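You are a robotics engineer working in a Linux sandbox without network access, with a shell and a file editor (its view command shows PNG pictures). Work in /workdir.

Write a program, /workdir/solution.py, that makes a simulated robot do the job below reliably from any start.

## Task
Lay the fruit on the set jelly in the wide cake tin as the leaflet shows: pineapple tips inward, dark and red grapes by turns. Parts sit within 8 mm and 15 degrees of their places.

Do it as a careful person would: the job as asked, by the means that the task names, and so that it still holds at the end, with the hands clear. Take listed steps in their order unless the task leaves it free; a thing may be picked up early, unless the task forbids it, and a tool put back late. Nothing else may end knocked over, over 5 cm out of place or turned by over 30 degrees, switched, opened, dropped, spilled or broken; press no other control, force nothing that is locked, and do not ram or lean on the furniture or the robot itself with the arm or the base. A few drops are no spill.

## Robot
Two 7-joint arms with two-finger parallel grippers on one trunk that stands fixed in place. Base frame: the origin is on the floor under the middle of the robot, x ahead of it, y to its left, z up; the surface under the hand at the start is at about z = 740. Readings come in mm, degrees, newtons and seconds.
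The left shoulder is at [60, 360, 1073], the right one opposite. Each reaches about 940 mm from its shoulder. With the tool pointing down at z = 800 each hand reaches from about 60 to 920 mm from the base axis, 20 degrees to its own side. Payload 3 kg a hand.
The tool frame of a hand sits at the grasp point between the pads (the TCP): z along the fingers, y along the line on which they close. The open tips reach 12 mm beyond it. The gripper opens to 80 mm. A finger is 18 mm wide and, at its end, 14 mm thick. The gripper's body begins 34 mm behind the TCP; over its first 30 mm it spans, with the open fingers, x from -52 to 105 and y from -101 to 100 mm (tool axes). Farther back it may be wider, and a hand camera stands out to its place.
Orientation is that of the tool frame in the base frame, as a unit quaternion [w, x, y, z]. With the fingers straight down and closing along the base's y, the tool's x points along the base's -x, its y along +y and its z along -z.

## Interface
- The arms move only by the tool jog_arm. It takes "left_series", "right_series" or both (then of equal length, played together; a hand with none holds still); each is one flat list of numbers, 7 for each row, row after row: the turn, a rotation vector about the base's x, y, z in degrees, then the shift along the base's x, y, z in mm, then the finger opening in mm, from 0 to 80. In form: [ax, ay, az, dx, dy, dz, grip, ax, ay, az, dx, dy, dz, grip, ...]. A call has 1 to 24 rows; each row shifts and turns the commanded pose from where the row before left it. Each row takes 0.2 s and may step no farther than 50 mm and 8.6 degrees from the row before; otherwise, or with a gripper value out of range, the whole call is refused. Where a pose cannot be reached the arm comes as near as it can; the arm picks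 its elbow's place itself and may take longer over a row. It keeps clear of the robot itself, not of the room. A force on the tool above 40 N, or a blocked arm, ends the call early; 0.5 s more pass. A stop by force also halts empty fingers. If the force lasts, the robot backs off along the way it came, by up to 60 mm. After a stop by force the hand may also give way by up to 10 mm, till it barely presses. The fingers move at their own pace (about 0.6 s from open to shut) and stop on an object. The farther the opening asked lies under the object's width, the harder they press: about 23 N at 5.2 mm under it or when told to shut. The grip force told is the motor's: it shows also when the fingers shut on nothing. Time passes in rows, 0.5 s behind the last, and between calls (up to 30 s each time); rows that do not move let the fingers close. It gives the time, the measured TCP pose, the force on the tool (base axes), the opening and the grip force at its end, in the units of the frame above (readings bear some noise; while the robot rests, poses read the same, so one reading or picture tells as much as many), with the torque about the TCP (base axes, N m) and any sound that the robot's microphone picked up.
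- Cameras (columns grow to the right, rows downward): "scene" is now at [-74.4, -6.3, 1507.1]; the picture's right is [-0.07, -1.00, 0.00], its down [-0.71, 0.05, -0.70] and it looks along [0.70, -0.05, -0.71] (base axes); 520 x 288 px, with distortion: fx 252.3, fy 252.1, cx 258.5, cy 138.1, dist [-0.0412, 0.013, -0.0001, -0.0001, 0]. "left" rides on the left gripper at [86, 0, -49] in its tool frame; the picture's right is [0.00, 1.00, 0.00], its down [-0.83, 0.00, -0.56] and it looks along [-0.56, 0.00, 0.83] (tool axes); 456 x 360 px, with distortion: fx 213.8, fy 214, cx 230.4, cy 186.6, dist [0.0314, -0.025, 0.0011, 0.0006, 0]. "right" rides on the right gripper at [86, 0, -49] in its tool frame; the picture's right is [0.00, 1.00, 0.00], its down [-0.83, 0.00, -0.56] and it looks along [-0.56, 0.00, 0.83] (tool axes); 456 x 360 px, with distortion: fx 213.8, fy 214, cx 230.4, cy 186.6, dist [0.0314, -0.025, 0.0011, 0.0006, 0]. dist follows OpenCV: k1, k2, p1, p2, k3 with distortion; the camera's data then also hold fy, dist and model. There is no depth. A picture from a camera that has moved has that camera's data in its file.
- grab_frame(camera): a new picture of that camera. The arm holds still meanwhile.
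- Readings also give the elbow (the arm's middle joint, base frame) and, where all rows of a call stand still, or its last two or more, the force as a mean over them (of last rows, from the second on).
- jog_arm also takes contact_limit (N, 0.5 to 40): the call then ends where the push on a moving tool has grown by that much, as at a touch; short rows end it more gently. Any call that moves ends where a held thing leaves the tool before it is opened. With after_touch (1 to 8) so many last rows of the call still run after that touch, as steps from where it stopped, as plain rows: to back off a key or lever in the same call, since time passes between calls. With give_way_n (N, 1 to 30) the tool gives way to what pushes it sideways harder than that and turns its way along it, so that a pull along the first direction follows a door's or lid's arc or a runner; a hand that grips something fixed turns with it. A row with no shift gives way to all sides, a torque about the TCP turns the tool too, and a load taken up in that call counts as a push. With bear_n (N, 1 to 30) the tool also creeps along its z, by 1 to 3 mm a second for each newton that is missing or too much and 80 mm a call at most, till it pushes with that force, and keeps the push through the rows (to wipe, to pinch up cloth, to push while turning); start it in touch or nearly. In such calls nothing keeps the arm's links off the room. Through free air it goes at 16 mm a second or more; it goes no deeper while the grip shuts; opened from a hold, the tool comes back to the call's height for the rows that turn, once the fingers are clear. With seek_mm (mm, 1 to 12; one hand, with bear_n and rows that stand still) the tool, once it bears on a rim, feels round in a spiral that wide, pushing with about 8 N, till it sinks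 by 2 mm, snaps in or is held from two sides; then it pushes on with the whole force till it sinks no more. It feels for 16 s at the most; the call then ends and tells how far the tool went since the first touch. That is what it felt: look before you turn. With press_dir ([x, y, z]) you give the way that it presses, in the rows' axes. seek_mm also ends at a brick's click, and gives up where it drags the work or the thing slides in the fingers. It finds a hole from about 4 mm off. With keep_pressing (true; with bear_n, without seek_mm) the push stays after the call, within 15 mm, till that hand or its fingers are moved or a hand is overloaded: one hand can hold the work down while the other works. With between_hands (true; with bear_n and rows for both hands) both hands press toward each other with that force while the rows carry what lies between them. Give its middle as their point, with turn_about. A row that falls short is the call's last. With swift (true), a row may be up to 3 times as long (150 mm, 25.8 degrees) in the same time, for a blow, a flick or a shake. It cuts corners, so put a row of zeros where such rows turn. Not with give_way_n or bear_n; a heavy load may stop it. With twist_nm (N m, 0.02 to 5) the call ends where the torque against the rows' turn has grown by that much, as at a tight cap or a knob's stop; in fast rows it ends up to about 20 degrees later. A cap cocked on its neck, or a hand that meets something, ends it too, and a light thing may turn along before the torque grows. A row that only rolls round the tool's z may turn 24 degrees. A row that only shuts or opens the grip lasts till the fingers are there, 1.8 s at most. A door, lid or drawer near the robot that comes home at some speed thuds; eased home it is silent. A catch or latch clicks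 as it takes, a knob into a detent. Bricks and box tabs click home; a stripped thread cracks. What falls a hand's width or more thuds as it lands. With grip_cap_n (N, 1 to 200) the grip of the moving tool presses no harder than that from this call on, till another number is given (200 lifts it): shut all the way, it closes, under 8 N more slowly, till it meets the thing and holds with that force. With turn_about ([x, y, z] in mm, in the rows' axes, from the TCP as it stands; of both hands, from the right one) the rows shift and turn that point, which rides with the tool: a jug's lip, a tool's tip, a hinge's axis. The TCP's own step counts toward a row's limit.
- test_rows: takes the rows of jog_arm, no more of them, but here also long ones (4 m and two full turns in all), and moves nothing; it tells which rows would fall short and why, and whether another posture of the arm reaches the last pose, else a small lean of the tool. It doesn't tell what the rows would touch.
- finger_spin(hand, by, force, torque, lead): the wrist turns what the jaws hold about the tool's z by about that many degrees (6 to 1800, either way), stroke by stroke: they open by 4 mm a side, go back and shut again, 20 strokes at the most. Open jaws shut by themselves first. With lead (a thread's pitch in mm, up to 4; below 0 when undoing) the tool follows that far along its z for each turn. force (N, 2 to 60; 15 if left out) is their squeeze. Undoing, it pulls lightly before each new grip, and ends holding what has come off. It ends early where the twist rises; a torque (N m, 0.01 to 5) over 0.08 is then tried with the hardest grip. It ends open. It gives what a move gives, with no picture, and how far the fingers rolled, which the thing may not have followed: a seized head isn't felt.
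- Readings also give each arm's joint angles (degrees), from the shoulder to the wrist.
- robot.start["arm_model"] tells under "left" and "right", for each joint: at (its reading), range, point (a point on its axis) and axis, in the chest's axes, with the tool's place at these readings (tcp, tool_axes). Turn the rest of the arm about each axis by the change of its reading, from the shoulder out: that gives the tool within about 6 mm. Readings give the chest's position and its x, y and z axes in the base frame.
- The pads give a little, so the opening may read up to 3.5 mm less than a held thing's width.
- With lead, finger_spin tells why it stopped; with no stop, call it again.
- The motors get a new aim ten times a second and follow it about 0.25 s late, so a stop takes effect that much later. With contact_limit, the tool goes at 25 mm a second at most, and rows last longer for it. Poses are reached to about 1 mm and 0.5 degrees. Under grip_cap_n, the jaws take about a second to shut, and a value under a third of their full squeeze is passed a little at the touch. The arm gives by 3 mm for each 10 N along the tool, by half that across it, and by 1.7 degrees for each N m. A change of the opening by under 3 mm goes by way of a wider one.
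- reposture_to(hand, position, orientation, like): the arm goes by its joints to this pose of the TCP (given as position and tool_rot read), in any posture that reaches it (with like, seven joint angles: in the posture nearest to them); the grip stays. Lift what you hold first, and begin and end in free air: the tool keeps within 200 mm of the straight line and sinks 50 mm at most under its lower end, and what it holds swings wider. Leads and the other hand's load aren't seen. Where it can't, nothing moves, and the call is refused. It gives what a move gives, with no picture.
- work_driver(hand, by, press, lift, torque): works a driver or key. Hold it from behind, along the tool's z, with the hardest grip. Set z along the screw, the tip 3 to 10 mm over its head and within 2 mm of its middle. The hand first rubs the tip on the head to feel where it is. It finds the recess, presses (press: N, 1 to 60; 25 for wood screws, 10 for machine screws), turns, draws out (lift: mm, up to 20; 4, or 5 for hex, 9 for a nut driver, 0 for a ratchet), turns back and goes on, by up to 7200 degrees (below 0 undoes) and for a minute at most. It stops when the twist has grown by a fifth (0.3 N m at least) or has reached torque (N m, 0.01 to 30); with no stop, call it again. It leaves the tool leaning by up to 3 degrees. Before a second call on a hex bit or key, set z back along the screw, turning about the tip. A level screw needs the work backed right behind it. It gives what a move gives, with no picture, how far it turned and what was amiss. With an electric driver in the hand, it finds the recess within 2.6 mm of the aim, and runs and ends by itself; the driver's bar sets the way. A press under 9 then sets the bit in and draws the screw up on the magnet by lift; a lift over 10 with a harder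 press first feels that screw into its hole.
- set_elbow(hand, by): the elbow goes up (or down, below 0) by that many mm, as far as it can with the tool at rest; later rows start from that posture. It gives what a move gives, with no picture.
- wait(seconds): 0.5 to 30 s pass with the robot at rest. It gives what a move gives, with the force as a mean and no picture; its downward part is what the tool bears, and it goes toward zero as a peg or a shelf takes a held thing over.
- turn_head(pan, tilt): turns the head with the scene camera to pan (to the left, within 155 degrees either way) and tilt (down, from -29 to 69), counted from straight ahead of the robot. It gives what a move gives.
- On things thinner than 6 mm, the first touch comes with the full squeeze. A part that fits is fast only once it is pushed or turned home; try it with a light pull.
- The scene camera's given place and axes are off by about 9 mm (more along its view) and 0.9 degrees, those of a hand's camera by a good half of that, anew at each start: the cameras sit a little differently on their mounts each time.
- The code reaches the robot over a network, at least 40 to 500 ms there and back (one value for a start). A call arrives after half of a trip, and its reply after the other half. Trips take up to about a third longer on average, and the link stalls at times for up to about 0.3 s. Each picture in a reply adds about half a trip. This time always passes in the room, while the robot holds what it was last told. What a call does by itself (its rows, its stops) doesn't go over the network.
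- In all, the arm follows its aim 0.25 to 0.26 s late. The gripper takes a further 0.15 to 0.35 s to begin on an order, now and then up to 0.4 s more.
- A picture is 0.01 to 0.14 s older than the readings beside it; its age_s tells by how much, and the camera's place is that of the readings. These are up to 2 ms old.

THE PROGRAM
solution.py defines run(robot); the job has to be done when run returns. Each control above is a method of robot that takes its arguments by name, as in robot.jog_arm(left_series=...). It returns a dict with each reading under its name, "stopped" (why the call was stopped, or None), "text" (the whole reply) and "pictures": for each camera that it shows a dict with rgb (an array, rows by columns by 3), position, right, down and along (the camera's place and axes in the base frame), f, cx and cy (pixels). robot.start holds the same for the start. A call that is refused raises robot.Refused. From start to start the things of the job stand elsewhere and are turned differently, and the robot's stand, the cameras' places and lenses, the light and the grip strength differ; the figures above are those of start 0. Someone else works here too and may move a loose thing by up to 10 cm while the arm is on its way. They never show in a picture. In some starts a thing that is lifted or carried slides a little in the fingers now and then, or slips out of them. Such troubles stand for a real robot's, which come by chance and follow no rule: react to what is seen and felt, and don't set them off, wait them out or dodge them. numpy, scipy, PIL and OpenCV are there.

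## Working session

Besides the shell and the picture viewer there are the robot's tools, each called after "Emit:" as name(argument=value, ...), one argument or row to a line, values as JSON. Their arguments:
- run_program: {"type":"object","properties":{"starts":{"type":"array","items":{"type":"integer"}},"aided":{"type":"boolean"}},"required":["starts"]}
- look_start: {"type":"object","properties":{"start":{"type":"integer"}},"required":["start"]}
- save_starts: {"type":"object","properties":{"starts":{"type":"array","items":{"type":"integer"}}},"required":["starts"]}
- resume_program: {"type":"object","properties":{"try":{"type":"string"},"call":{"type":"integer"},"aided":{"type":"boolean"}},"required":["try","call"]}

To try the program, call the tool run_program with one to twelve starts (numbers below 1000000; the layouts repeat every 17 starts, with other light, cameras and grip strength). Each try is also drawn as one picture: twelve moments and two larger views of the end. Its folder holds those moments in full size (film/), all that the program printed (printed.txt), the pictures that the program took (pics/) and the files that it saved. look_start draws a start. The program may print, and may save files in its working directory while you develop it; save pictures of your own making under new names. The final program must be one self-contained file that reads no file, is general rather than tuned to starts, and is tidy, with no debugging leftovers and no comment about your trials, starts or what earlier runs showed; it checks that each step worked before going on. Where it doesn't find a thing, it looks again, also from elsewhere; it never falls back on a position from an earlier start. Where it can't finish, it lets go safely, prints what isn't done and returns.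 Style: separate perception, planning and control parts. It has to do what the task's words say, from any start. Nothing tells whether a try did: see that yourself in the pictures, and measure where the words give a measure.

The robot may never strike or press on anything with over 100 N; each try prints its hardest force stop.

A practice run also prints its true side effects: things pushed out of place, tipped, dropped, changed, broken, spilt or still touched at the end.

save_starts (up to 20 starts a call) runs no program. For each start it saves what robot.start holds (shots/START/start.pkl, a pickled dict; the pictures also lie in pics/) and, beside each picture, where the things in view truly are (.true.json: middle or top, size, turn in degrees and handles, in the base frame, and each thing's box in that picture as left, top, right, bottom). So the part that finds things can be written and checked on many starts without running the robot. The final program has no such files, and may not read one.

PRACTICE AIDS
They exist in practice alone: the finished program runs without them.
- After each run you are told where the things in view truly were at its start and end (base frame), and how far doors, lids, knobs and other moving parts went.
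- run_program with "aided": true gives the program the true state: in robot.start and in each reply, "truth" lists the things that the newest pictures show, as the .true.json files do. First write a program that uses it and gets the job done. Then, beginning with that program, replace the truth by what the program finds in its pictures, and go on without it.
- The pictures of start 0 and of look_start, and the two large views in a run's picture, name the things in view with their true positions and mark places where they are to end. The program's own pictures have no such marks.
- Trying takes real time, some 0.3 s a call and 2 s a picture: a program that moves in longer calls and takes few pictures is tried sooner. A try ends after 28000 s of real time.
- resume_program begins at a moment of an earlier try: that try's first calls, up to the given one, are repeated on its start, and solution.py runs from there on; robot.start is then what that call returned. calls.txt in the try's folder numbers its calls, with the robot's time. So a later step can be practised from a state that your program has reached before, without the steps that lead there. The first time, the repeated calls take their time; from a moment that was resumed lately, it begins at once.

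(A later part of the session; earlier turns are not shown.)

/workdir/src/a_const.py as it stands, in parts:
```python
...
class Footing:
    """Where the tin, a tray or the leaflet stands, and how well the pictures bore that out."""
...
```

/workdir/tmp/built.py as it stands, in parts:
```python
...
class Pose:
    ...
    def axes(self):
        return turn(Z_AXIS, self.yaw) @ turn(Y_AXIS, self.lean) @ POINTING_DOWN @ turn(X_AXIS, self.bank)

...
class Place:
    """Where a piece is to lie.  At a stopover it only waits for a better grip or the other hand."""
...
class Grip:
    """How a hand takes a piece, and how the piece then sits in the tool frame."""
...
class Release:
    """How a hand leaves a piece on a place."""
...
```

```bash
cd /workdir && cat src/b_percept.py
```

```text
# =============================================================================
# Perception
# =============================================================================

COLOUR_THRESHOLD = {"green": 0.13, "yellow": 0.2, "red": 0.25, "dark": 0.3}
HIDING_COLOURS = {"green": ("yellow", "red", "dark"), "yellow": ("green", "red", "dark"),
                  "red": (), "dark": ()}
FAINT_EDGE = 0.04                           # change of log brightness per pixel
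LEAST_WIRE_SUPPORT = 0.16
EDGE_INSET, EDGE_INSET_SPREAD = 0.7, 0.3    # pixels


@dataclass
class Camera:
    """What has been learnt of a hand camera: its mounting error and the table's colour in it."""
    shift: np.ndarray = field(default_factory=lambda: np.zeros(3))
    twist: np.ndarray = field(default_factory=lambda: np.zeros(3))
    table_colour: np.ndarray = None
    calibrated: bool = False


class View:
    """A picture of a hand camera, with the pose and opening of that hand."""

    def __init__(self, picture, camera, tool_position, tool_axes, opening):
        self.camera, self.opening = camera, opening
        self.tool_position, self.tool_axes = tool_position, tool_axes
        self.log_rgb = np.log(cv2.GaussianBlur(picture["rgb"].astype(np.float32), (0, 0), 0.7) + 6)
        self.size = self.log_rgb.shape[:2]
        self.told_position = np.array(picture["position"], float)
        self.told_axes = np.array([picture[name] for name in ("right", "down", "along")], float)
        self.focal = np.array([picture["f"], picture.get("fy", picture["f"])])
        self.centre = np.array([picture["cx"], picture["cy"]])
        self.distortion = np.array(picture.get("dist", np.zeros(5)), float)
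        self.remount()

    def remount(self):
        """Take over the camera's present calibration."""
        self.position = self.told_position + self.camera.shift @ self.told_axes
        self.axes = Rotation.from_rotvec(self.camera.twist, degrees=True).as_matrix() @ self.told_axes
        self._colours, self._clear, self._edges = None, None, {}

    def project(self, points):
        """Pixels of points; those behind the camera land far outside the picture."""
        local = (points - self.position) @ self.axes.T
        flat = local[..., :2] / np.maximum(local[..., 2:], 1.0)
        x, y = np.clip(flat[..., 0], -1.5, 1.5), np.clip(flat[..., 1], -1.5, 1.5)
        k1, k2, p1, p2, k3 = self.distortion
        r2 = np.minimum(x * x + y * y, 2.3)
        flat = flat * (1 + r2 * (k1 + r2 * (k2 + r2 * k3)))[..., None]
        flat += np.stack([2 * p1 * x * y + p2 * (r2 + 2 * x * x),
                          p1 * (r2 + 2 * y * y) + 2 * p2 * x * y], axis=-1)
        return np.where(local[..., 2:] > 1.0, flat * self.focal + self.centre, -9999.0)

    def on_level(self, pixels, z):
        """The points at height z that these pixels show."""
        matrix = np.array([[self.focal[0], 0, self.centre[0]], [0, self.focal[1], self.centre[1]], [0, 0, 1]])
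        flat = cv2.undistortPoints(np.array(pixels, float).reshape(-1, 1, 2), matrix, self.distortion)[:, 0]
        rays = np.c_[flat, np.ones(len(flat))] @ self.axes
        return self.position + rays * ((z - self.position[2]) / np.minimum(rays[:, 2:], -1e-3))

    def pixels_per_mm(self, point):
        return self.focal[0] / max((point - self.position) @ self.axes[2], 1.0)

    def hull_mask(self, points, grow=0):
        """The pixels that a convex body covers."""
        mask = np.zeros(self.size, np.uint8)
        hull = cv2.convexHull(np.clip(self.project(points), -2000, 2000).round().astype(np.int32))
        cv2.fillConvexPoly(mask, hull, 1)
        if grow:
            cv2.polylines(mask, [hull], True, 1, 2 * grow + 1)
        return mask > 0

    @property
    def clear(self):
        """1 where the picture shows the room, 0 where the own hand is in the way."""
        if self._clear is None:
            hidden = np.zeros(self.size, bool)
            for part in hand_parts_in_view(self.opening):
                hidden |= self.hull_mask(part @ self.tool_axes.T + self.tool_position,
                                         2 if self.camera.calibrated else 18)
            hidden[[0, -1], :] = hidden[:, [0, -1]] = True
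            self._clear = (~hidden).astype(np.float32)
        return self._clear

    @property
    def colours(self):
        """How strongly each pixel has each fruit's colour; table, trays and tin give about 0."""
        if self._colours is None:
            red, green, blue = np.moveaxis(self.log_rgb - self.camera.table_colour, 2, 0)
            warm, rich, bright = red - green, (red + green) / 2 - blue, (red + green + blue) / 3
            purple = cv2.GaussianBlur(np.minimum(warm - 0.6 * rich, 0.1 - rich), (0, 0), 0.7)
            strengths = {
                "green": np.minimum(0.6 * rich - warm, -2.2 * warm - 0.22 * rich),
                "yellow": np.minimum.reduce([rich, 4 * warm + 0.7 * rich + 0.1, 1.6 * rich - 3 * warm + 0.1]),
                "red": np.minimum(warm, 1.4 * warm - 0.8 * rich),
                "dark": np.minimum((purple - 0.04) / 0.2, (-bright - 0.35) / 0.8),
            }
            self._colours = {name: np.clip(value, 0, 1.2).astype(np.float32)
                             for name, value in strengths.items()}
        return self._colours

    def edges(self, blur):
        """For each pixel the cosine and sine of twice its edge's slant, times that edge's
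        distinctness, and as a third layer whether the pixel is clear."""
        if blur not in self._edges:
            across, down = (cv2.Sobel(self.log_rgb, cv2.CV_32F, *order, scale=1 / 8) for order in ((1, 0), (0, 1)))
            power = (across * across + down * down).sum(axis=2)
            weight = self.clear / (np.sqrt(power + 1e-9) * (np.sqrt(power) + FAINT_EDGE))
            slants = np.dstack([(down * down - across * across).sum(axis=2) * weight,
                                -2 * (across * down).sum(axis=2) * weight])
            if blur <= 1:   # a close fit heeds lines only, not soft shading
                slants -= 0.8 * cv2.GaussianBlur(slants, (0, 0), 5.5)
            self._edges[blur] = cv2.GaussianBlur(np.dstack([slants, self.clear]), (0, 0), blur)
        return self._edges[blur]

    def shows(self, points):
        """The share of these points that lie in the clear part of the picture."""
        return float(sample(self.clear, self.project(points)[None]).mean())


def sample(image, pixels):
    """The image's values at a grid of pixels; 0 outside it."""
    return cv2.remap(image, np.clip(pixels, -9999, 9999).astype(np.float32), None, cv2.INTER_LINEAR)


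def box_corners(xs, ys, zs):
    return np.array(list(product(xs, ys, zs)), float)


def hand_parts_in_view(opening):
    """The convex parts of a hand that its own camera sees, in the tool frame."""
    parts = [box_corners((-20, 20), (-101, 101), (-34, -60))]
    for side in (-1, 1):
        def slab(half_width, inner, outer, z):
            return box_corners((-half_width, half_width), side * (opening / 2 + np.array([inner, outer])), (z,))
        pad_root = slab(FINGER_HALF_WIDTH, 0, PAD_THICKNESS, -6)
        parts.append(np.vstack([slab(FINGER_HALF_WIDTH, 0, PAD_THICKNESS, FINGER_TIP), pad_root]))
        parts.append(np.vstack([slab(FINGER_HALF_WIDTH, 6, PAD_THICKNESS, -5),
                                slab(10.5, 9, 26, -22), slab(10.5, 0, 26, -36)]))
    return parts


def measure_table_colour(views):
    """The commonest colour in the middle of pictures taken from high over the table."""
    pixels = np.vstack([view.log_rgb[view.size[0] // 6:view.size[0] * 3 // 5:3, ::3].reshape(-1, 3)
                        for view in views])
    tint = pixels - pixels.mean(axis=1, keepdims=True)
    usual = np.median(tint, axis=0)
    for width in (0.1, 0.06, 0.04):
        alike = np.linalg.norm(tint - usual, axis=1) < width
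        if alike.any():
            usual = np.median(tint[alike], axis=0)
    return (usual + np.median(pixels.mean(axis=1))).astype(np.float32)


# ---- Tin, trays and leaflet ---------------------------------------------------

@dataclass
class Wireframe:
    """Points on a thing's edges, the edges' directions, and the sides they are seen from."""
    points: np.ndarray
    tangents: np.ndarray
    facing: np.ndarray

    @classmethod
    def of(cls, *loops):
        """From closed loops, each with the side it is seen from: 1 outside, -1 inside, 0 any."""
        tangents = [np.roll(loop, -1, axis=0) - loop for loop, _ in loops]
        return cls(np.vstack([loop + step / 2 for (loop, _), step in zip(loops, tangents)]),
                   np.vstack([step / np.linalg.norm(step, axis=1, keepdims=True) for step in tangents]),
                   np.vstack([side * np.cross(step, Z_AXIS) for (_, side), step in zip(loops, tangents)]))

    def thinned(self, stride):
        return Wireframe(self.points[::stride], self.tangents[::stride], self.facing[::stride])


def circle(radius, z):
    return np.c_[radius * heading(np.arange(0, 360, 4)), np.full(90, z)]


def polygon(corners, count):
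    ends = np.roll(corners, -1, axis=0)
    return np.vstack([np.linspace(start, end, count, endpoint=False) for start, end in zip(corners, ends)])


def rectangle(half, z):
    return polygon(np.array([(x * half[0], y * half[1], z) for x, y in ((1, 1), (-1, 1), (-1, -1), (1, -1))]), 30)


def leaflet_frame(left, right, low, high, count):
    """A frame on the leaflet's face, in shares of its half width and of its height."""
    return polygon(np.array([(-LEAFLET_HALF[0] + 1.5 + up * (LEAFLET_HALF[0] + LEAFLET_RIDGE), side * LEAFLET_HALF[1],
                              up * LEAFLET_HEIGHT)
                             for side, up in ((left, low), (right, low), (right, high), (left, high))]), count)


TIN_WIRE = Wireframe.of((circle(TIN_OUTER, TIN_HEIGHT), 0), (circle(TIN_INNER, TIN_HEIGHT), 0),
                        (circle(JELLY_RADIUS, JELLY_HEIGHT), -1))
TRAY_WIRE = Wireframe.of((rectangle(TRAY_HALF - 1, TRAY_HEIGHT - 2), 0))
LEAFLET_WIRE = Wireframe.of((leaflet_frame(-1, 1, 0, 1, 40), 0),
                            *[(leaflet_frame(left, left + 0.48, 0.025, 0.467, 8), 0) for left in (-0.96, -0.48, 0, 0.48)])


def wire_support(views, wire, middles, yaw, table, blur):
    """For each place on the table, how well the pictures' edges follow the wireframe there."""
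    axes = turn(Z_AXIS, yaw)
    points = (wire.points @ axes.T + np.c_[middles, np.full(len(middles), table)][:, None]).astype(np.float32)
    agreement, seen = np.zeros((2, *points.shape[:2]))
    for view in views:
        pixels = view.project(points)
        right, down = np.moveaxis(view.project(points + wire.tangents @ axes.T) - pixels, -1, 0)
        cosine, sine, clear = np.moveaxis(sample(view.edges(blur), pixels), -1, 0)
        faces = ((view.position - points) * (wire.facing @ axes.T)).sum(axis=-1) >= 0
        agreement += faces * (cosine * (right ** 2 - down ** 2) + sine * 2 * right * down) / (right ** 2 + down ** 2 + 1e-9)
        seen += faces * clear
    counted = np.minimum(seen, 1)
    return (agreement / np.maximum(seen, 1)).sum(axis=1) / np.maximum(counted.sum(axis=1), 0.25 * len(wire.points))


def grid(middle, half, step):
    xs, ys = (centre + step * np.arange(-(reach // step), reach // step + 1)
              for centre, reach in zip(middle, np.broadcast_to(half, 2)))
    return np.array(list(product(xs, ys)))


def fit_wire(views, wire, footing, table, may_turn=True):
    """Improve a footing that is right to about 15 mm."""
    for step, blur in ((4.0, 2.0), (2.0, 1.0), (1.0, 0.7), (0.3, 0.7)):
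        middles = grid(footing.middle, 4.01 * step, step)
        yaws = footing.yaw + step * 0.4 * (np.arange(-3, 4) if may_turn else np.zeros(1))
        support = np.array([wire_support(views, wire, middles, yaw, table, blur) for yaw in yaws])
        best_yaw, best_middle = np.unravel_index(support.argmax(), support.shape)
        footing = Footing(middles[best_middle], float(yaws[best_yaw]), float(support.max()))
    return footing


def search_wire(views, wire, middle, half, yaws, table, count=4):
    """The best footings of a thing within a region, the best first."""
    middles = grid(middle, half, 10.0)
    coarse = np.array([wire_support(views, wire.thinned(3), middles, yaw, table, 3.0) for yaw in yaws])
    found = []
    for _ in range(count):
        best_yaw, best_middle = np.unravel_index(coarse.argmax(), coarse.shape)
        found.append(fit_wire(views, wire, Footing(middles[best_middle], yaws[best_yaw]), table, wire is not TIN_WIRE))
        coarse[:, np.linalg.norm(middles - middles[best_middle], axis=1) < 35] = -1
    return sorted(found, key=lambda footing: -footing.support)


def find_footings(layout, views):
    """Search the pictures for the tin, the leaflet and the trays."""
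    def search(wire, middle, half, count):
        found = search_wire(views, wire, middle, half, (0.0,), layout.table, count)
        return [footing for footing in found if footing.support > LEAST_WIRE_SUPPORT]

    layout.tin = next(iter(search(TIN_WIRE, (620, 0), (300, 600), 2)), None)
    layout.leaflet = next(iter(search(LEAFLET_WIRE, (900, 0), (250, 600), 4)), None)
    layout.trays = []
    for tray in search(TRAY_WIRE, (650, 0), (300, 750), 5):
        others = layout.trays + ([layout.tin] if layout.tin else [])
        if (all(apart(tray.middle, other.middle) > 2 * TRAY_HALF.min() - 10 for other in others)
                and all(tray.support > 0.7 * other.support for other in layout.trays)):
            layout.trays.append(tray)


def wire_in_view(views, wire, footing, table):
    """The largest share of a thing's edges that one of the pictures shows."""
    points = wire.points @ turn(Z_AXIS, footing.yaw).T + np.r_[footing.middle, table]
    return max(view.shows(points) for view in views)


def still_there(views, wire, footing, table):
    """Whether the pictures bear out a footing, to within about 3 mm."""
    middles = grid(footing.middle, 12.01, 1.0)
    support = wire_support(views, wire, middles, footing.yaw, table, 0.7)
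    close = np.linalg.norm(middles - footing.middle, axis=1) < 3.1
    return bool(support[close].max() > max(LEAST_WIRE_SUPPORT, 0.85 * support.max()))


def follow_footing(views, wire, footing, table):
    """The footing of a thing that may have been shifted a little way, or None if it is not seen."""
    found = search_wire(views, wire, footing.middle, 130.0, (footing.yaw,), table, 2)
    found.append(fit_wire(views, wire, footing, table, wire is not TIN_WIRE))
    best = max(found, key=lambda candidate: candidate.support)
    return best if best.support > LEAST_WIRE_SUPPORT else None


# ---- Fruit ------------------------------------------------------------------

def silhouette(view, fruit, count=48):
    """Evenly spread points of the fruit's outline: in space, in the picture, and their normals."""
    points = fruit.points
    pixels = view.project(points)
    ring = cv2.convexHull(pixels.astype(np.float32), returnPoints=False)[:, 0]
    ring = np.r_[ring, ring[0]]
    sides = np.diff(pixels[ring], axis=0)
    lengths = np.linalg.norm(sides, axis=1) + 1e-9
    along = np.r_[0, np.cumsum(lengths)]
    stations = (np.arange(count) + 0.5) / count * along[-1]
    side = np.searchsorted(along, stations) - 1
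    share = ((stations - along[side]) / lengths[side])[:, None]
    spots = points[ring[side]] * (1 - share) + points[ring[side + 1]] * share
    normals = np.c_[sides[side, 1], -sides[side, 0]] / lengths[side, None]
    return spots, view.project(spots), normals


def find_edges(view, colour, pixels, normals, window):
    """How far along each normal the colour ends; also whether it does, and whether that is in sight."""
    steps = np.arange(-window - 2, window + 2.01, 0.5)
    grid = pixels[:, None] + normals[:, None] * steps[None, :, None]
    profile = sample(view.colours[colour], grid)
    in_sight = sample(view.clear, grid) > 0.99
    for other in HIDING_COLOURS[colour]:
        in_sight &= sample(view.colours[other], grid) < 2.2 * COLOUR_THRESHOLD[other]
    inside, outside = profile[:, :-8], profile[:, 8:]
    in_sight = in_sight[:, :-8] & in_sight[:, 4:-4] & in_sight[:, 8:]
    fall, steps = profile[:, 3:-5] - profile[:, 5:-3], steps[4:-4]
    is_edge = in_sight & (inside > COLOUR_THRESHOLD[colour] * 0.8) & (outside < 0.5 * inside)
    merit = np.where(is_edge, fall * np.exp(-0.5 * (steps / window) ** 2), 0)
    rows, best = np.arange(len(pixels)), merit.argmax(axis=1).clip(1, len(steps) - 2)
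    before, peak, after = (fall[rows, best + shift] for shift in (-1, 0, 1))
    offsets = steps[best] + 0.5 * np.clip((after - before) / np.maximum(2 * (2 * peak - before - after), 1e-6), -1, 1)
    return offsets, merit[rows, best] > 0.01, in_sight[:, len(steps) // 2]


def fit_fruit(views, fruit, shifts, turns=(), search=6.0):
    """Move a fruit till its outline lies on the edges of its colour.

    It may shift along and turn about the given axes, each with a likely size.  Blur draws
    the edges of a colour inward, so their common inset is fitted along with the pose.
    """
    fruit = replace(fruit)
    likely = np.array([size for _, size in (*shifts, *turns)] + [EDGE_INSET_SPREAD])
    moved = np.zeros(len(likely))
    for stage in (1.0, 0.7, 0.4, 0.2, 0.0, 0.0):
        slopes, gaps, visible = [], [], 0
        for view in views:
            spots, pixels, normals = silhouette(view, fruit)
            pixels = pixels - normals * (EDGE_INSET + moved[-1])
            window = np.ceil(max(2.0, stage * search * view.pixels_per_mm(fruit.middle)))
            offsets, found, in_sight = find_edges(view, fruit.kind.colour, pixels, normals, min(window, 40))
            motions = [axis for axis, _ in shifts]
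            motions += [np.cross(axis, spots - fruit.middle) * np.radians(1) for axis, _ in turns]
            here = view.project(spots)
            slope = [((view.project(spots + 0.1 * motion) - here) * normals).sum(1) * 10 for motion in motions]
            slopes.append(np.array(slope + [-np.ones(len(spots))]).T[found])
            gaps.append(offsets[found])
            visible += (in_sight | found).sum()
        slopes, gaps = np.vstack(slopes), np.concatenate(gaps)
        if len(gaps) < 6:
            return replace(fruit, support=0.0)
        step = np.zeros(len(likely))
        for tolerance in (window, window / 2, max(window / 4, 0.7)):
            weights = 0.25 / (1 + ((gaps - slopes @ step) / tolerance) ** 2)
            step = np.linalg.solve(slopes.T @ (slopes * weights[:, None]) + np.diag(likely ** -2.0),
                                   slopes.T @ (weights * gaps) - moved / likely ** 2)
        moved += step
        fruit.middle = fruit.middle + sum(axis * size for (axis, _), size in zip(shifts, step))
        for (axis, _), size in zip(turns, step[len(shifts):]):
            fruit.axes = turn(axis, size) @ fruit.axes
    tolerance = max(1.0, 0.8 * views[0].pixels_per_mm(fruit.middle))
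    agreement = np.exp(-0.5 * ((gaps - slopes @ step) / tolerance) ** 2).sum()
    fruit.support = float(agreement / max(visible, 28 * len(views)) * filling(views, fruit))
    fruit.sharpness = max(view.pixels_per_mm(fruit.middle) for view in views)
    return fruit


def filling(views, fruit):
    """1 if enough of the fruit's picture has its colour, less for a mere rim of it."""
    colour = fruit.kind.colour
    shares = []
    for view in views:
        body = view.hull_mask(fruit.points) & (view.clear > 0)
        shares.append((view.colours[colour][body] > COLOUR_THRESHOLD[colour]).sum() / max(body.sum(), 1))
    return min(1.0, max(shares) / 0.45)


def fit_lying(views, fruit, search=6.0, any_yaw=False):
    """Fit a fruit that lies flat at a known height."""
    shifts = [(X_AXIS, 30.0), (Y_AXIS, 30.0)]
    if fruit.kind.is_round:
        return fit_fruit(views, fruit, shifts, search=search)
    starts = range(0, 360, 40) if any_yaw else (0,)
    return max((fit_fruit(views, replace(fruit, axes=turn(Z_AXIS, start) @ fruit.axes), shifts,
                          [(Z_AXIS, 60.0)], search) for start in starts), key=lambda fit: fit.support)


def colour_patches(view, colour, known):
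    """Masks of the connected patches of a colour that the known fruit do not account for."""
    mask = (view.colours[colour] > COLOUR_THRESHOLD[colour]) & (view.clear > 0)
    for fruit in known:
        if fruit.kind.colour == colour and view.shows(fruit.points) > 0:
            mask &= ~view.hull_mask(fruit.points, grow=2)
    count, labels, stats, _ = cv2.connectedComponentsWithStats(mask.astype(np.uint8))
    return [labels == label for label in range(1, count) if stats[label, cv2.CC_STAT_AREA] >= 10]


def patch_starts(view, patch):
    """Pixels from which to fit fruit to a patch: its middle, then the middles of its two ends."""
    pixels = np.argwhere(patch)[:, ::-1].astype(float)
    middle = pixels.mean(axis=0)
    lengthwise = (pixels - middle) @ np.linalg.eigh(np.cov(pixels.T))[1][:, 1]
    return [middle, pixels[lengthwise > 0].mean(axis=0), pixels[lengthwise <= 0].mean(axis=0)]


def in_sight(view, layout, point):
    """Whether a point is near and steep enough below a camera, and not behind tin or leaflet."""
    ray = view.position - point
    length = np.linalg.norm(ray)
    if length > 560 or ray[2] < 0.42 * length:
        return False
    line = point + ray * np.arange(3, length, 2.0)[:, None] / length
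    return bool(replace(layout, trays=[]).distance(line).min() > 0)


def fruit_seen_at(view, layout, pixel, kind):
    """The fruit of that kind whose middle this pixel would show, or None."""
    for floor in (JELLY_HEIGHT + KIWI.height, JELLY_HEIGHT, TRAY_FLOOR, 0.0):
        middle = view.on_level(pixel, layout.table + floor + kind.height / 2)[0]
        if layout.floor_at(middle, kind) > layout.table + floor - 1:
            return Fruit(kind, middle) if in_sight(view, layout, middle) else None
    return None


def find_fruit(view, layout, known=(), least_support=0.55):
    """The fruit that a picture shows lying in the layout, besides the known ones."""
    found = []
    for colour in COLOUR_THRESHOLD:
        for patch in colour_patches(view, colour, known):
            fits = []
            for (attempt, pixel), kind in product(enumerate(patch_starts(view, patch)), KINDS):
                guess = fruit_seen_at(view, layout, pixel, kind) if kind.colour == colour else None
                if guess is None:
                    continue
                fullness = patch.sum() / max(view.hull_mask(guess.points).sum(), 1)
                if (0.25 if attempt == 0 else 1.2) < fullness < 3.5:
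                    fit = fit_lying([view], guess, search=0.5 * kind.radius, any_yaw=True)
                    covered = (patch & view.hull_mask(fit.points, grow=1)).sum() / patch.sum()
                    fits.append((fit.support * np.sqrt(covered), fit))
            for _, fit in sorted(fits, key=lambda pair: -pair[0]):
                if fit.support >= least_support and not any(overlap(fit, other) for other in (*found, *known)):
                    found.append(fit)
    return found


def update_fruit(layout, view):
    """Bring the layout's fruit up to date with a picture."""
    kept = []
    for fruit in layout.fruit:
        if view.shows(fruit.points) > 0.85 and in_sight(view, layout, fruit.middle):
            again = fit_lying([view], fruit, search=5.0)
            moved = apart(again.middle, fruit.middle) > 2.5 + 1.5 / max(again.sharpness, 0.1)
            if again.support > 0.55 and (moved or again.sharpness > 0.7 * fruit.sharpness):
                fruit = again
            elif again.support < 0.4 and is_gone(view, fruit):
                continue
        if not any(overlap(fruit, other) for other in kept):
            kept.append(fruit)
    layout.fruit = kept + [fruit for fruit in find_fruit(view, layout, kept) if view.shows(fruit.points) > 0.85]


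def is_gone(view, fruit):
    """Whether a picture shows too little of the fruit's colour at its place, and no other fruit in front."""
    body = view.hull_mask(fruit.points) & (view.clear > 0)
    shares = {colour: (view.colours[colour][body] > threshold).mean() for colour, threshold in COLOUR_THRESHOLD.items()}
    return shares.pop(fruit.kind.colour) < 0.45 and sum(shares.values()) < 0.3


def overlap(first, second):
    """Whether two sightings must be of the same piece."""
    return (first.kind.colour == second.kind.colour
            and apart(first.middle, second.middle) < 0.42 * (first.kind.radius + second.kind.radius) + 6)


def group_sightings(sightings, within):
    """Gather (view, fruit) pairs into one list for each piece of fruit, the best seen first."""
    groups = []
    for view, fruit in sorted(sightings, key=lambda s: -s[1].support * s[0].pixels_per_mm(s[1].middle)):
        near = [group for group in groups if group[0][1].kind is fruit.kind
                and apart(group[0][1].middle, fruit.middle) < within and all(view is not v for v, _ in group)]
        if near:
            min(near, key=lambda group: apart(group[0][1].middle, fruit.middle)).append((view, fruit))
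        else:
            groups.append([(view, fruit)])
    return groups


def calibrate(camera, views, layout, heights_known):
    """Find the camera's mounting error from fruit seen from several sides.

    Returns how far above their supposed height the fruit lie, or None if too little was seen.
    """
    for within in (10.0,) if camera.calibrated else (26.0, 10.0):
        sightings = [(view, fruit) for view in views for fruit in find_fruit(view, layout, least_support=0.65)
                     if view.shows(fruit.points) > 0.9]
        groups = [group for group in group_sightings(sightings, within) if len(group) >= 2]
        if len({id(view) for group in groups for view, _ in group}) < len(views) - 2:
            return None
        seen = [(view, index, view.project(fruit.middle))
                for index, group in enumerate(groups) for view, fruit in group]
        by_view = [(view, [index for v, index, _ in seen if v is view], [pixel for v, _, pixel in seen if v is view])
                   for view in views]
        guesses = np.array([np.median([fruit.middle for _, fruit in group], axis=0) for group in groups])

        def misfit(values):
            camera.shift, camera.twist, places = values[:3], values[3:6], values[6:].reshape(-1, 3)
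            errors = [camera.shift / 30, camera.twist / 3, (places - guesses)[:, 2] / (2 if heights_known else 30)]
            for view, indices, pixels in by_view:
                view.remount()
                if indices:
                    errors.append((view.project(places[indices]) - pixels).ravel())
            return np.concatenate(errors)

        best = least_squares(misfit, np.r_[camera.shift, camera.twist, guesses.ravel()],
                             loss="soft_l1", f_scale=0.4, max_nfev=40)
        camera.calibrated = True
        pixel_errors = misfit(best.x)[6 + len(groups):]
    if np.percentile(np.abs(pixel_errors), 80) > 1.0:
        return None
    rises = (best.x[6:].reshape(-1, 3) - guesses)[:, 2]
    return float(np.median(np.repeat(rises, [len(group) - 1 for group in groups])))


def fit_held(view, fruit):
    """Fit a fruit that the fingers hold; it may have slid or turned between the pads."""
    x_axis, y_axis, z_axis = view.tool_axes.T
    turns = [(y_axis, 6.0)] + ([] if fruit.kind.is_round else [(fruit.axes[:, 2], 10.0)])
    return fit_fruit([view], fruit, [(x_axis, 6.0), (y_axis, 0.5), (z_axis, 3.0)], turns, search=7.0)
```

```bash
cd /workdir && cat src/c_plan.py
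```

```text
# =============================================================================
# Planning
# =============================================================================

SIDES = ("left", "right")
SHOULDERS = {"left": np.array([60.0, 360.0, 1073.0]), "right": np.array([60.0, -360.0, 1073.0])}
UPPER_ARM, FOREARM, FOREARM_KINK = 326.6, 392.8, 12.1
WRIST_BACK, WRIST_ASIDE = 207.0, 88.0     # the wrist's middle, from the TCP
LONGEST_SPAN, LEAST_BEND = 715.0, -28.0   # shoulder to wrist; forearm to tool
ROLL_MIDDLE, ROLL_PLAY = {"left": -45.0, "right": 45.0}, 160.0
EASY_REACH = 750.0                        # an upright hand gets this far from its shoulder with ease
POINTING_DOWN = np.diag([-1.0, 1.0, -1.0])

CARRY_HEIGHT = 90.0                       # of the TCP over the table
LEANS, BANKS = (0, 10, -12, 20, 30, 38, 45, 51), (0, -7, 7, -14, 14)
STEEPEST_LAYING = 30                      # the largest lean with which a piece is laid on the cake
TIP_GAPS = (2.0, 5.0, 8.5)                # fingertips over what the fruit lies on
GRIP_SPARES, RELEASE_SPARES = (16.0, 11.0, 7.0, 4.0), (12.0, 8.0, 4.0)
AMPLE_ROOM, AMPLE_SLACK = 7.0, 20.0
STOPOVER_COST = 3.0


@dataclass(frozen=True, eq=False)
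class Pose:
    """A pose of a hand.  At yaw 0 its camera is on the robot's side; a lean lifts the camera
    and a bank lifts one finger.  The yaw is not wrapped: it tells how the wrist has rolled."""
    position: np.ndarray
    yaw: float = 0.0
    lean: float = 0.0
    bank: float = 0.0

    @property
    def angles(self):
        return np.array([self.yaw, self.lean, self.bank], float)

    @cached_property
    def axes(self):
        return turn(Z_AXIS, self.yaw) @ turn(Y_AXIS, self.lean) @ POINTING_DOWN @ turn(X_AXIS, self.bank)

    def at_height(self, z):
        return replace(self, position=np.r_[self.position[:2], z])

    def toward(self, other, share):
        return Pose(self.position + share * (other.position - self.position),
                    *(self.angles + share * (other.angles - self.angles)))

    def steps_to(self, other, millimetres, degrees):
        """How many steps of that size lead to the other pose, at the most."""
        yaw, lean, bank = np.abs(other.angles - self.angles)
        return max(np.linalg.norm(other.position - self.position) / millimetres, np.hypot(yaw + bank, lean) / degrees)

    def to_tool(self, fruit):
        return replace(fruit, middle=(fruit.middle - self.position) @ self.axes, axes=self.axes.T @ fruit.axes)

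    def to_base(self, held):
        return replace(held, middle=self.axes @ held.middle + self.position, axes=self.axes @ held.axes)


def slant(up):
    """The lean and bank of a hand in whose frame this vector points up."""
    return float(np.degrees(np.arcsin(np.clip(up[0], -1, 1)))), float(np.degrees(np.arctan2(-up[1], -up[2])))


@dataclass(eq=False)
class Place:
    """Where a piece is to lie.  At a stopover it only waits for a better grip or the other hand."""
    kind: Kind
    foot: np.ndarray
    yaw: float
    is_stopover: bool = False
    cost: float = 0.0

    def misfit(self, fruit):
        """How far a piece is from lying here, as a share of what the task allows."""
        turned = 0.0 if self.kind.is_round else abs(wrap(fruit.yaw - self.yaw))
        return max(apart(fruit.middle, self.foot) / ALLOWED_SHIFT, turned / ALLOWED_TURN,
                   abs(fruit.foot - self.foot[2]) / ALLOWED_SHIFT)


@dataclass(eq=False)
class Grip:
    """How a hand takes a piece, and how the piece then sits in the tool frame."""
    side: str
    fruit: Fruit
    pose: Pose
    opening: float
    held: Fruit
    for_stopover: bool


@dataclass(eq=False)
class Release:
    """How a hand leaves a piece on a place."""
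    place: Place
    pose: Pose
    opening: float


# ---- The pattern ----------------------------------------------------------------

def leaflet_places(layout, step):
    kind, radius, bearings = LEAFLET_STEPS[step]
    height = layout.table + JELLY_HEIGHT + KIWI.height * (kind in GRAPES)
    yaws = [angle + layout.pattern_angle for angle in bearings]
    return [Place(kind, np.r_[layout.tin.middle + radius * heading(yaw), height], yaw) for yaw in yaws]


def sort_out(layout, step, tolerance):
    """The places of a step that are still open, and the pieces that are left for them."""
    kind = KINDS[step]
    spare, open_places = [fruit for fruit in layout.fruit if fruit.kind is kind], []
    for place in leaflet_places(layout, step):
        best = min(spare, key=place.misfit, default=None)
        if best is not None and place.misfit(best) <= tolerance:
            spare.remove(best)
        else:
            open_places.append(place)
    return open_places, spare


def pattern_twist(layout):
    """By how much the ring of fruit in the tin is turned from the planned pattern."""
    twists = []
    for kind, radius, bearings in LEAFLET_STEPS[1:]:
        for fruit in layout.fruit:
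            if fruit.kind is kind and abs(apart(fruit.middle, layout.tin.middle) - radius) < ALLOWED_SHIFT:
                angle = bearing(fruit.middle[:2] - layout.tin.middle) - layout.pattern_angle
                twists.append(min(wrap(angle - np.array(bearings)), key=abs))
    return float(np.median(twists)) if twists else 0.0


# ---- Reach and room -------------------------------------------------------------

def azimuth(side, position):
    return float(bearing(position - SHOULDERS[side]))


def shoulder_from_wrist(side, pose):
    """The shoulder's place in the tool's axes, from the wrist's height on the tool's axis."""
    return (SHOULDERS[side] - pose.position) @ pose.axes + WRIST_BACK * Z_AXIS


def rolled(side, position, yaw, lean=0.0, bank=0.0):
    """That pose, with its yaw taken the way round in which the wrist can roll."""
    pose = Pose(np.asarray(position, float), yaw, lean, bank)
    roll = ROLL_MIDDLE[side] + wrap(bearing(shoulder_from_wrist(side, pose)) - ROLL_MIDDLE[side])
    rough_yaw = azimuth(side, pose.position) + roll
    return replace(pose, yaw=float(rough_yaw + wrap(yaw - rough_yaw)))


def arm_slack(side, pose):
    """The least that the arm has to spare in this pose, of length, wrist bend and wrist roll."""
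    shoulder = shoulder_from_wrist(side, pose)
    out, above = np.hypot(*shoulder[:2]) - WRIST_ASIDE, -shoulder[2]
    span = np.hypot(above, out)
    at_wrist = np.arccos(min(1.0, (FOREARM ** 2 + span ** 2 - UPPER_ARM ** 2) / (2 * FOREARM * span)))
    bend = 90 - np.degrees(np.arctan2(above, out) + at_wrist) - FOREARM_KINK
    rough_roll = pose.yaw - azimuth(side, pose.position)
    roll = rough_roll + wrap(bearing(shoulder) - rough_roll)
    return min(LONGEST_SPAN - span, 2 * (bend - LEAST_BEND), 1.5 * (ROLL_PLAY - abs(roll - ROLL_MIDDLE[side])))


def lattice(xs, ys, zs, spacing):
    """Points that fill a box."""
    return box_corners(*(np.linspace(low, high, int(np.ceil(abs(high - low) / spacing)) + 1)
                         for low, high in (xs, ys, zs)))


def hand_body():
    """Points on the hand without its fingers: body, side box, camera, flange and wrist."""
    ring = heading(np.arange(0, 360, 20))
    return np.vstack([
        lattice((-21, 21), (-102, 102), (-33, -33), 11), lattice((-21, 21), (-102, 102), (-60, -108), 24),
        lattice((-53, -30), (-16, 16), (-43, -80), 12), lattice((77, 108), (-13, 13), (-46, -82), 12),
        np.linspace((25, 0, -85), (80, 0, -62), 6), lattice((-30, 30), (44, 94), (-110, -150), 20),
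        *[np.c_[ring * radius, np.full(len(ring), z)] for radius, z in ((46, -103), (46, -140), (56, -190), (56, -250))]])


HAND_BODY = hand_body()


@lru_cache(maxsize=None)
def hand_points(width, opening):
    """Points on the hand and on the space that its fingers sweep between two openings."""
    finger = np.vstack([
        lattice((-half_width, half_width), (width / 2 + inner, opening / 2 + outer), (z, z), 4.6)
        for half_width, inner, outer, z in ((FINGER_HALF_WIDTH, 0, PAD_THICKNESS, FINGER_TIP),
                                            (FINGER_HALF_WIDTH, 0, PAD_THICKNESS, 4),
                                            (FINGER_HALF_WIDTH, 0, PAD_THICKNESS, -5),
                                            (10, 14, 20.5, -13.5), (10.5, 18, 26, -22))])
    return np.vstack([HAND_BODY, finger, finger * (1, -1, 1)])


def room(layout, poses, points, fruit=()):
    """How far the points of the tool frame stay from the things around, in all of these poses."""
    placed = np.vstack([points @ pose.axes.T + pose.position for pose in poses])
    return float(layout.distance(placed, [piece for piece in fruit if apart(piece.middle, poses[0].position) < 140]).min())


def shortfall(value, ample):
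    return max(0.0, 1 - value / ample) ** 2


def width_in_grip(held):
    return round(float(np.ptp(held.points[:, 1])))


def cheapest_first(entries):
    """A lazy best-first search.  An entry is a cost with a result, or with a function that
    gives further entries, none of them cheaper."""
    order = count()
    heap = [(cost, next(order), item) for cost, item in entries]
    heapq.heapify(heap)
    while heap:
        _, _, item = heapq.heappop(heap)
        if callable(item):
            for cost, further in item():
                heapq.heappush(heap, (cost, next(order), further))
        else:
            yield item


# ---- Grips and releases -----------------------------------------------------------

def grip_styles(for_stopover):
    """The slants and heights at which a hand may take a piece, with their costs."""
    for lean, bank, gap in product(LEANS, BANKS if for_stopover else (0,), TIP_GAPS):
        if (for_stopover or lean <= STEEPEST_LAYING) and (gap == TIP_GAPS[0] or not bank):
            yield abs(lean) / 15 + abs(bank) / 5 + (gap - TIP_GAPS[0]) / 2.5, (lean, bank, gap)


def grip_yaws(fruit, for_stopover):
    """The yaws at which a hand may take a piece, with their costs.  A wedge is best taken across."""
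    if fruit.kind.is_round:
        return [(0.0, yaw) for yaw in range(0, 360, 5 if for_stopover else 10)]
    return [(0.5 * (45 < offset % 180 < 135) + (abs((offset + 45) % 90 - 45) / 25) ** 2, fruit.yaw + offset)
            for offset in range(0, 360, 5 if for_stopover else 90)]


def grip_search(layout, side, hand_yaw, fruit, for_stopover, least_room, base_cost):
    """Entries for cheapest_first that lead to the grips of one hand on one piece."""
    others = [piece for piece in layout.fruit if piece is not fruit]
    body = fruit.points - fruit.middle

    def poses_in_style(cost, lean, bank, gap):
        for yaw_cost, yaw in grip_yaws(fruit, for_stopover):
            axes = Pose(fruit.middle, yaw, lean, bank).axes
            across = body @ axes[:, 1]
            width, closing = round(np.ptp(across)), np.r_[axes[:2, 1] / np.linalg.norm(axes[:2, 1]), 0]
            middle = fruit.middle + closing * (across.max() + across.min()) / 2
            lift = FINGER_HALF_WIDTH * abs(axes[2, 0]) - FINGER_TIP * axes[2, 2] + gap
            if gap + (width + 25) * abs(axes[2, 1]) > fruit.top - fruit.foot - 2.5:
                continue
            # Fingers that are open wide can stand off centre: one of them then sweeps the piece in.
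            wide = [(opening, way) for opening in (60, 80) if for_stopover and opening > width + 14 for way in (-1, 1)]
            for opening, way in [(None, 0), *wide]:
                sweep = way and way * ((opening - width) / 2 - 3.5)
                height = fruit.foot + lift + ((opening or width + 10) / 2 + PAD_THICKNESS) * abs(axes[2, 1])
                pose = rolled(side, np.r_[(middle + sweep * closing)[:2], height], yaw, lean, bank)
                slack = arm_slack(side, pose)
                if slack > 0:
                    total = (cost + yaw_cost + abs(sweep) / 20 + 4 * shortfall(slack, AMPLE_SLACK)
                             + abs(pose.yaw - hand_yaw) / 400)
                    yield total, partial(with_room, total, pose, width, [opening] if way else width + np.array(GRIP_SPARES))

    def with_room(cost, pose, width, openings):
        best_space, best_opening = -np.inf, None
        for opening in openings:
            if (opening - width) / 2 > best_space:
                space = min(room(layout, [pose], hand_points(width, opening), others), (opening - width) / 2)
                best_space, best_opening = max((best_space, best_opening), (space, opening), key=lambda pair: pair[0])
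        over_table = (HAND_BODY @ pose.axes[2]).min() + pose.position[2] - layout.table
        if best_space >= least_room and over_table > TRAY_FLOOR:
            held = pose.to_tool(fruit)
            closing = pose.axes[:, 1] * (1, 1, 0) @ pose.axes
            held.middle -= closing * (held.points[:, 1].max() + held.points[:, 1].min()) / 2
            yield cost + 6 * shortfall(best_space, AMPLE_ROOM), Grip(side, fruit, pose, best_opening, held, for_stopover)

    return [(base_cost + cost, partial(poses_in_style, base_cost + cost, *style)) for cost, style in grip_styles(for_stopover)]


def release_pose(side, held, place, yaw, lean, bank):
    """The pose with these angles in which a held piece rests on its place."""
    hanging = Pose(np.zeros(3), yaw, lean, bank).to_base(held)
    return rolled(side, place.foot - np.r_[hanging.middle[:2], hanging.foot], yaw, lean, bank)


def releases(layout, side, hand_yaw, held, places, others, least_room):
    """The ways in which a hand can leave a held piece on one of the places, the best first."""
    width = width_in_grip(held)
    level_lean, bank = slant(held.axes[:, 2])

    def poses_on(cost, place, lean):
        fitting_yaw = place.yaw - (0.0 if held.kind.is_round else Pose(np.zeros(3), 0.0, lean, bank).to_base(held).yaw)
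        for offset in range(-180, 180, 10) if held.kind.is_round or place.is_stopover else (0,):
            pose = release_pose(side, held, place, fitting_yaw + offset, lean, bank)
            slack = arm_slack(side, pose)
            if slack > 0:
                total = (cost + 2 * shortfall(slack, AMPLE_SLACK) + abs(pose.yaw - hand_yaw) / 400
                         + (not held.kind.is_round) * abs(offset) / 200)
                yield total, partial(with_room, total, place, pose)

    def with_room(cost, place, pose):
        piece = held.points + TIP_GAPS[0] * pose.axes[2]
        space, spare = max((min(room(layout, [pose], np.vstack([hand_points(width, width + spare), piece]), others),
                                spare / 2 + 2), spare) for spare in RELEASE_SPARES)
        if space >= least_room:
            yield cost + 3 * shortfall(space, AMPLE_ROOM), Release(place, pose, width + spare)

    # At a stopover a piece may come down on its edge, so the hand can lean less than it did.
    return cheapest_first([(cost, partial(poses_on, cost, place, np.clip(level_lean, min(LEANS), max(LEANS)) - less))
                           for place in places
                           for less in ((0, 10, 20) if place.is_stopover and level_lean > 25 else (0,))
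                           for cost in [place.cost + less / 10]])


def serving_sides(place):
    """The hands that reach a place best."""
    reaches = {side: apart(place.foot, SHOULDERS[side]) for side in SIDES}
    return [side for side in SIDES if reaches[side] <= max(EASY_REACH, min(reaches.values()))]


def stopovers(layout, side, fruit, yaw, servers):
    """Free spots where one hand can put a piece down for one of the servers to take."""
    things = [thing.middle[:2] for thing in (*layout.trays, *layout.fruit)] + [layout.tin.middle - (TIN_OUTER + 60, 0)]
    known_table = cv2.convexHull(np.array(things, np.float32))
    spots = grid(layout.tin.middle, (330, 600), 30.0)
    others = [piece for piece in layout.fruit if piece is not fruit]
    places = []
    for spot, space in zip(spots, layout.distance(np.c_[spots, np.full(len(spots), layout.table)], others)):
        reaches = {hand: apart(spot, SHOULDERS[hand]) for hand in SIDES}
        if (space > 40 and reaches[side] < EASY_REACH and not layout.in_tin(spot)
                and cv2.pointPolygonTest(known_table, tuple(map(float, spot)), True) > -30):
            too_far = max(0.0, min(reaches[server] for server in servers) - EASY_REACH)
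            cost = apart(spot, fruit.middle) / 400 + max(0.0, 70 - space) / 30 + 3 * (too_far > 0) + too_far / 100
            places.append(Place(fruit.kind, np.r_[spot, layout.floor_at(spot)], yaw, True, cost))
    chosen = []
    for place in sorted(places, key=lambda place: place.cost):
        if len(chosen) < 6 and all(apart(place.foot, other.foot) > 70 for other in chosen):
            chosen.append(place)
    return chosen


# ---- Routes and viewpoints --------------------------------------------------------

def hover(layout, pose):
    return pose.at_height(layout.table + CARRY_HEIGHT)


def route(layout, side, start, goal):
    """Poses that lead from one pose over the fruit to another, clear of the leaflet; None if none do."""
    points = hand_points(FULL_OPENING, FULL_OPENING)
    least_room = min(AMPLE_ROOM, room(layout, [start, goal], points) - 0.5)
    least_slack = min(0.0, arm_slack(side, start) - 1.0)

    def is_clear(first, last):
        poses = [first.toward(last, share) for share in np.linspace(0, 1, int(first.steps_to(last, 12.0, 6.0)) + 2)]
        return all(arm_slack(side, pose) >= least_slack for pose in poses) and room(layout, poses, points) >= least_room

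    def ways_out(pose):
        """Poses drawn back toward the robot and more upright, from which the hand may turn."""
        yield 0.0, pose
        ahead = azimuth(side, pose.position)
        upright_yaw = np.clip(pose.yaw, *(ahead + ROLL_MIDDLE[side] + np.array([-140, 140])))
        for by, direction, share in product((70, 140, 220), (0, -30, 30), (0.0, 1.0)):
            upright = Pose(pose.position - np.r_[by * heading(ahead + direction), 0.0], upright_yaw)
            drawn_back = replace(pose.toward(upright, share * by / 220), position=upright.position)
            if (share == 0 or pose.lean > 5) and is_clear(pose, drawn_back):
                yield by, drawn_back

    if is_clear(start, goal):
        return [goal]
    for (_, out), (_, back) in sorted(product(ways_out(start), ways_out(goal)), key=lambda way: way[0][0] + way[1][0]):
        if is_clear(out, back):
            return [out, back, goal]
    return None


def viewpoints(layout, side, point, height, wanted_yaw):
    """Poses from which a hand's camera sees the table round a point, the best first."""
    options = []
    for yaw, back in product(wanted_yaw + np.arange(-180, 180, 30), (0, 50, 100, 160, 220)):
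        pose = rolled(side, np.r_[point[:2] - back * heading(yaw), layout.table + height + 0.4 * back], yaw)
        if arm_slack(side, pose) > 5 and room(layout, [pose], HAND_BODY) > 10:
            options.append((back / 50 + abs(pose.yaw - wanted_yaw) / 120, pose))
    return [pose for _, pose in sorted(options, key=lambda option: option[0])]


def calibration_poses(layout, side, fruit):
    """Close looks from several sides and slants at a spot with much fruit round it."""
    def looks(spot):
        ahead = azimuth(side, spot.middle)
        poses = []
        for yaw, lean, back, height in ((-90, 0, 0, 110), (0, -20, 45, 120), (0, 25, -50, 100),
                                        (90, 0, 0, 110), (4 * ROLL_MIDDLE[side], 0, 0, 110)):
            position = np.r_[spot.middle[:2] - back * heading(ahead + yaw), layout.table + height]
            poses.append(Pose(position, ahead + yaw, lean))
        return sorted(poses, key=lambda pose: pose.yaw * ROLL_MIDDLE[side])

    def company(spot):
        return sum(np.exp(-(apart(spot.middle, other.middle) / 150) ** 2) for other in fruit)

    for spot in sorted(fruit, key=company, reverse=True):
        poses = looks(spot)
        if min(arm_slack(side, pose) for pose in poses) > 5 and room(layout, poses, HAND_BODY) > 25:
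            yield poses


# ---- Choosing a move --------------------------------------------------------------

class Planner:
    """Chooses grips and releases, and has the arms confirm that they can get there."""

    def __init__(self, layout, arms):
        self.layout, self.arms = layout, arms

    def can_visit(self, side, *stops):
        """Whether the hand can come down from above to each of these poses in turn."""
        arm = self.arms[side]
        poses = [arm.pose]
        for stop in stops:
            way = route(self.layout, side, poses[-1], hover(self.layout, stop))
            if way is None:
                return False
            poses += [*way, stop, way[-1]]
        return arm.can_follow(poses[1:-1])

    def release_for(self, side, held, places, least_room, grip=None):
        """The best release of a piece that the hand holds, or will hold after that grip."""
        others = [piece for piece in self.layout.fruit if grip is None or piece is not grip.fruit]
        before = [grip.pose] if grip else []
        hand_yaw = (grip or self.arms[side]).pose.yaw
        options = releases(self.layout, side, hand_yaw, held, places, others, least_room)
        return next((release for release in islice(options, 6) if self.can_visit(side, *before, release.pose)), None)

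    def move_for(self, places, pieces, side_costs, may_stop_over):
        """A grip and a release that lay one of the pieces on one of the places, or bring it nearer."""
        for least_room in (0.5, -3.0):
            entries = [entry for side, fruit, for_stopover in product(side_costs, pieces, {False, may_stop_over})
                       for entry in grip_search(self.layout, side, self.arms[side].pose.yaw, fruit, for_stopover,
                                                least_room, side_costs[side] + STOPOVER_COST * for_stopover)]
            move = self._first_move(cheapest_first(entries), places, least_room)
            if move:
                return move
        return None

    def _first_move(self, grips, places, least_room):
        dead_ends, refusals = set(), 0
        for grip in grips:
            targets = places
            if grip.for_stopover:
                targets = stopovers(self.layout, grip.side, grip.fruit, places[0].yaw, serving_sides(places[0]))
            seat = grip.held.axes[:, 2] if grip.fruit.kind.is_round else grip.held.axes.ravel()
            hold = (grip.side, grip.for_stopover, *np.round([*seat * 20, *grip.held.middle]))
            others = [piece for piece in self.layout.fruit if piece is not grip.fruit]
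            if hold in dead_ends or not any(releases(self.layout, grip.side, 0.0, grip.held, targets, others, least_room)):
                dead_ends.add(hold)
            elif self.can_visit(grip.side, grip.pose):
                release = self.release_for(grip.side, grip.held, targets, least_room, grip)
                if release:
                    return grip, release
                dead_ends.add(hold)
            else:
                refusals += 1
                if refusals > 60:
                    break
        return None
```

```bash
cd /workdir && cat build.sh && df -h . | tail -1 && ls runs runs/011_start16 && cat > src/z_debug.py <<'EOF'


# ---------------------------------------------------------------- debug harness
import pickle as _pickle, time as _time, traceback as _traceback
_LOG = []
_TAPE = []
_NOW = [0.0]
def log(*a):
    _LOG.append(f"[{len(_TAPE):4d} {_NOW[0]:7.1f}] " + " ".join(str(x) for x in a))
def _f(x):
    if isinstance(x, Fruit): return f"{x.kind.name.split()[0]}{np.round(x.middle,1).tolist()} yaw {x.yaw:.0f} tilt {np.degrees(np.arccos(np.clip(abs(x.axes[2,2]),0,1))):.0f} s{x.support:.2f}"
    if isinstance(x, Pose): return f"P{np.round(x.position,1).tolist()} y{x.yaw:.0f} l{x.lean:.0f} b{x.bank:.0f}"
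    if isinstance(x, Grip): return f"Grip({x.side} {_f(x.fruit)} {_f(x.pose)} open {x.opening} stop {x.for_stopover})"
    if isinstance(x, Release): return f"Release({_f(x.place)} {_f(x.pose)} open {x.opening})"
    if isinstance(x, Place): return f"Place({np.round(x.foot,1).tolist()} {x.yaw:.0f}{' stopover' if x.is_stopover else ''})"
    if isinstance(x, Footing): return f"Footing({np.round(x.middle,1).tolist()} {x.yaw:.1f} s{x.support:.2f})"
    if isinstance(x, Arm): return x.side
    if isinstance(x, (View, Layout)): return type(x).__name__
    if isinstance(x, Kind): return x.name
    if isinstance(x, (list, tuple)): return "[" + ", ".join(_f(y) for y in x[:3]) + (f" ..{len(x)}" if len(x) > 3 else "") + "]"
    if isinstance(x, (float, np.floating)): return f"{x:.2f}"
    if isinstance(x, np.ndarray): return str(np.round(x, 1).tolist())
    return str(x)[:80]
class _Taped:
    def __init__(self, robot):
        self._r = robot; self.start = robot.start; self.Refused = robot.Refused
    def __getattr__(self, name):
        def call(**kw):
            try:
                r = getattr(self._r, name)(**kw)
            except self._r.Refused as e:
                _TAPE.append((name, kw, str(e))); log("REFUSED", name, str(e)[:200]); raise
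            _TAPE.append((name, kw, r))
            _NOW[0] = r.get("time", _NOW[0])
            if name == "jog_arm":
                side = "left" if "left_series" in kw else "right"
                if _VERBOSE or r["stopped"]:
                    log("   jog", side, len(kw[side + "_series"]) // 7, np.round(r[side + "_position"], 1).tolist(), "w", r[side + "_gripper_width"], "F", r[side + "_force"], "STOP " + str(r["stopped"])[:150] if r["stopped"] else "")
            if name == "test_rows" and "fall short" in r["text"]:
                log("   test_rows:", r["text"][:200].replace("\n", " "))
            return r
        return call
_VERBOSE = True
def _trace(owner, name, args=True):
    fn = getattr(owner, name) if owner else globals()[name]
    def wrapped(*a, **k):
        if args: log(">", name, *[_f(x) for x in a[1 if owner else 0:]])
        try: r = fn(*a, **k)
        except (Interrupted, CannotFinish) as e:
            log("!", name, e); raise
        if r is not None: log("<", name, _f(r))
        return r
    if owner: setattr(owner, name, wrapped)
    else: globals()[name] = wrapped
for _owner, _names in ((Job, "survey calibrate shift_tin look_around search_fruit inspect_tin approach take deliver check_hold set_down recover lay_one"),):
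    for _n in _names.split():
        if hasattr(_owner, _n): _trace(_owner, _n)
_trace(Job, "choose_move", False)
_run = run
def run(robot):
    taped = _Taped(robot)
    t0 = _time.process_time()
    try:
        _run(taped)
    except Exception:
        log(_traceback.format_exc()); print(_traceback.format_exc()[-900:])
    finally:
        print(f"calls {len(_TAPE)} time {_NOW[0]:.0f} cpu {_time.process_time() - t0:.0f}")
        if not getattr(robot, "is_replay", False):
            open("log.txt", "w").write("\n".join(_LOG) + "\n")
            _pickle.dump((dict(robot.start), _TAPE), open("tape.pkl", "wb"))
EOF
./build.sh debug && python -c "import solution"
```

```text
#!/bin/sh
cd /workdir; cat src/[a-e]_*.py > solution.py
if [ "$1" = debug ]; then cat src/z_debug.py >> solution.py; fi
python3 -m py_compile solution.py
/dev/vda        252G  1.8G   80G   3% /
runs:
002_start1
003_start0
004_start0
005_start0
006_start1
007_start0
007_start5
008_start1
008_start2
008_start3
008_start4
008_start6
008_start7
008_start8
008_start9
009_start10
009_start11
009_start12
009_start13
009_start14
009_start15
009_start16
010_start0
011_start16

runs/011_start16:
calls.txt
data.pkl
film
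film.png
pics
printed.txt
solution.py
```

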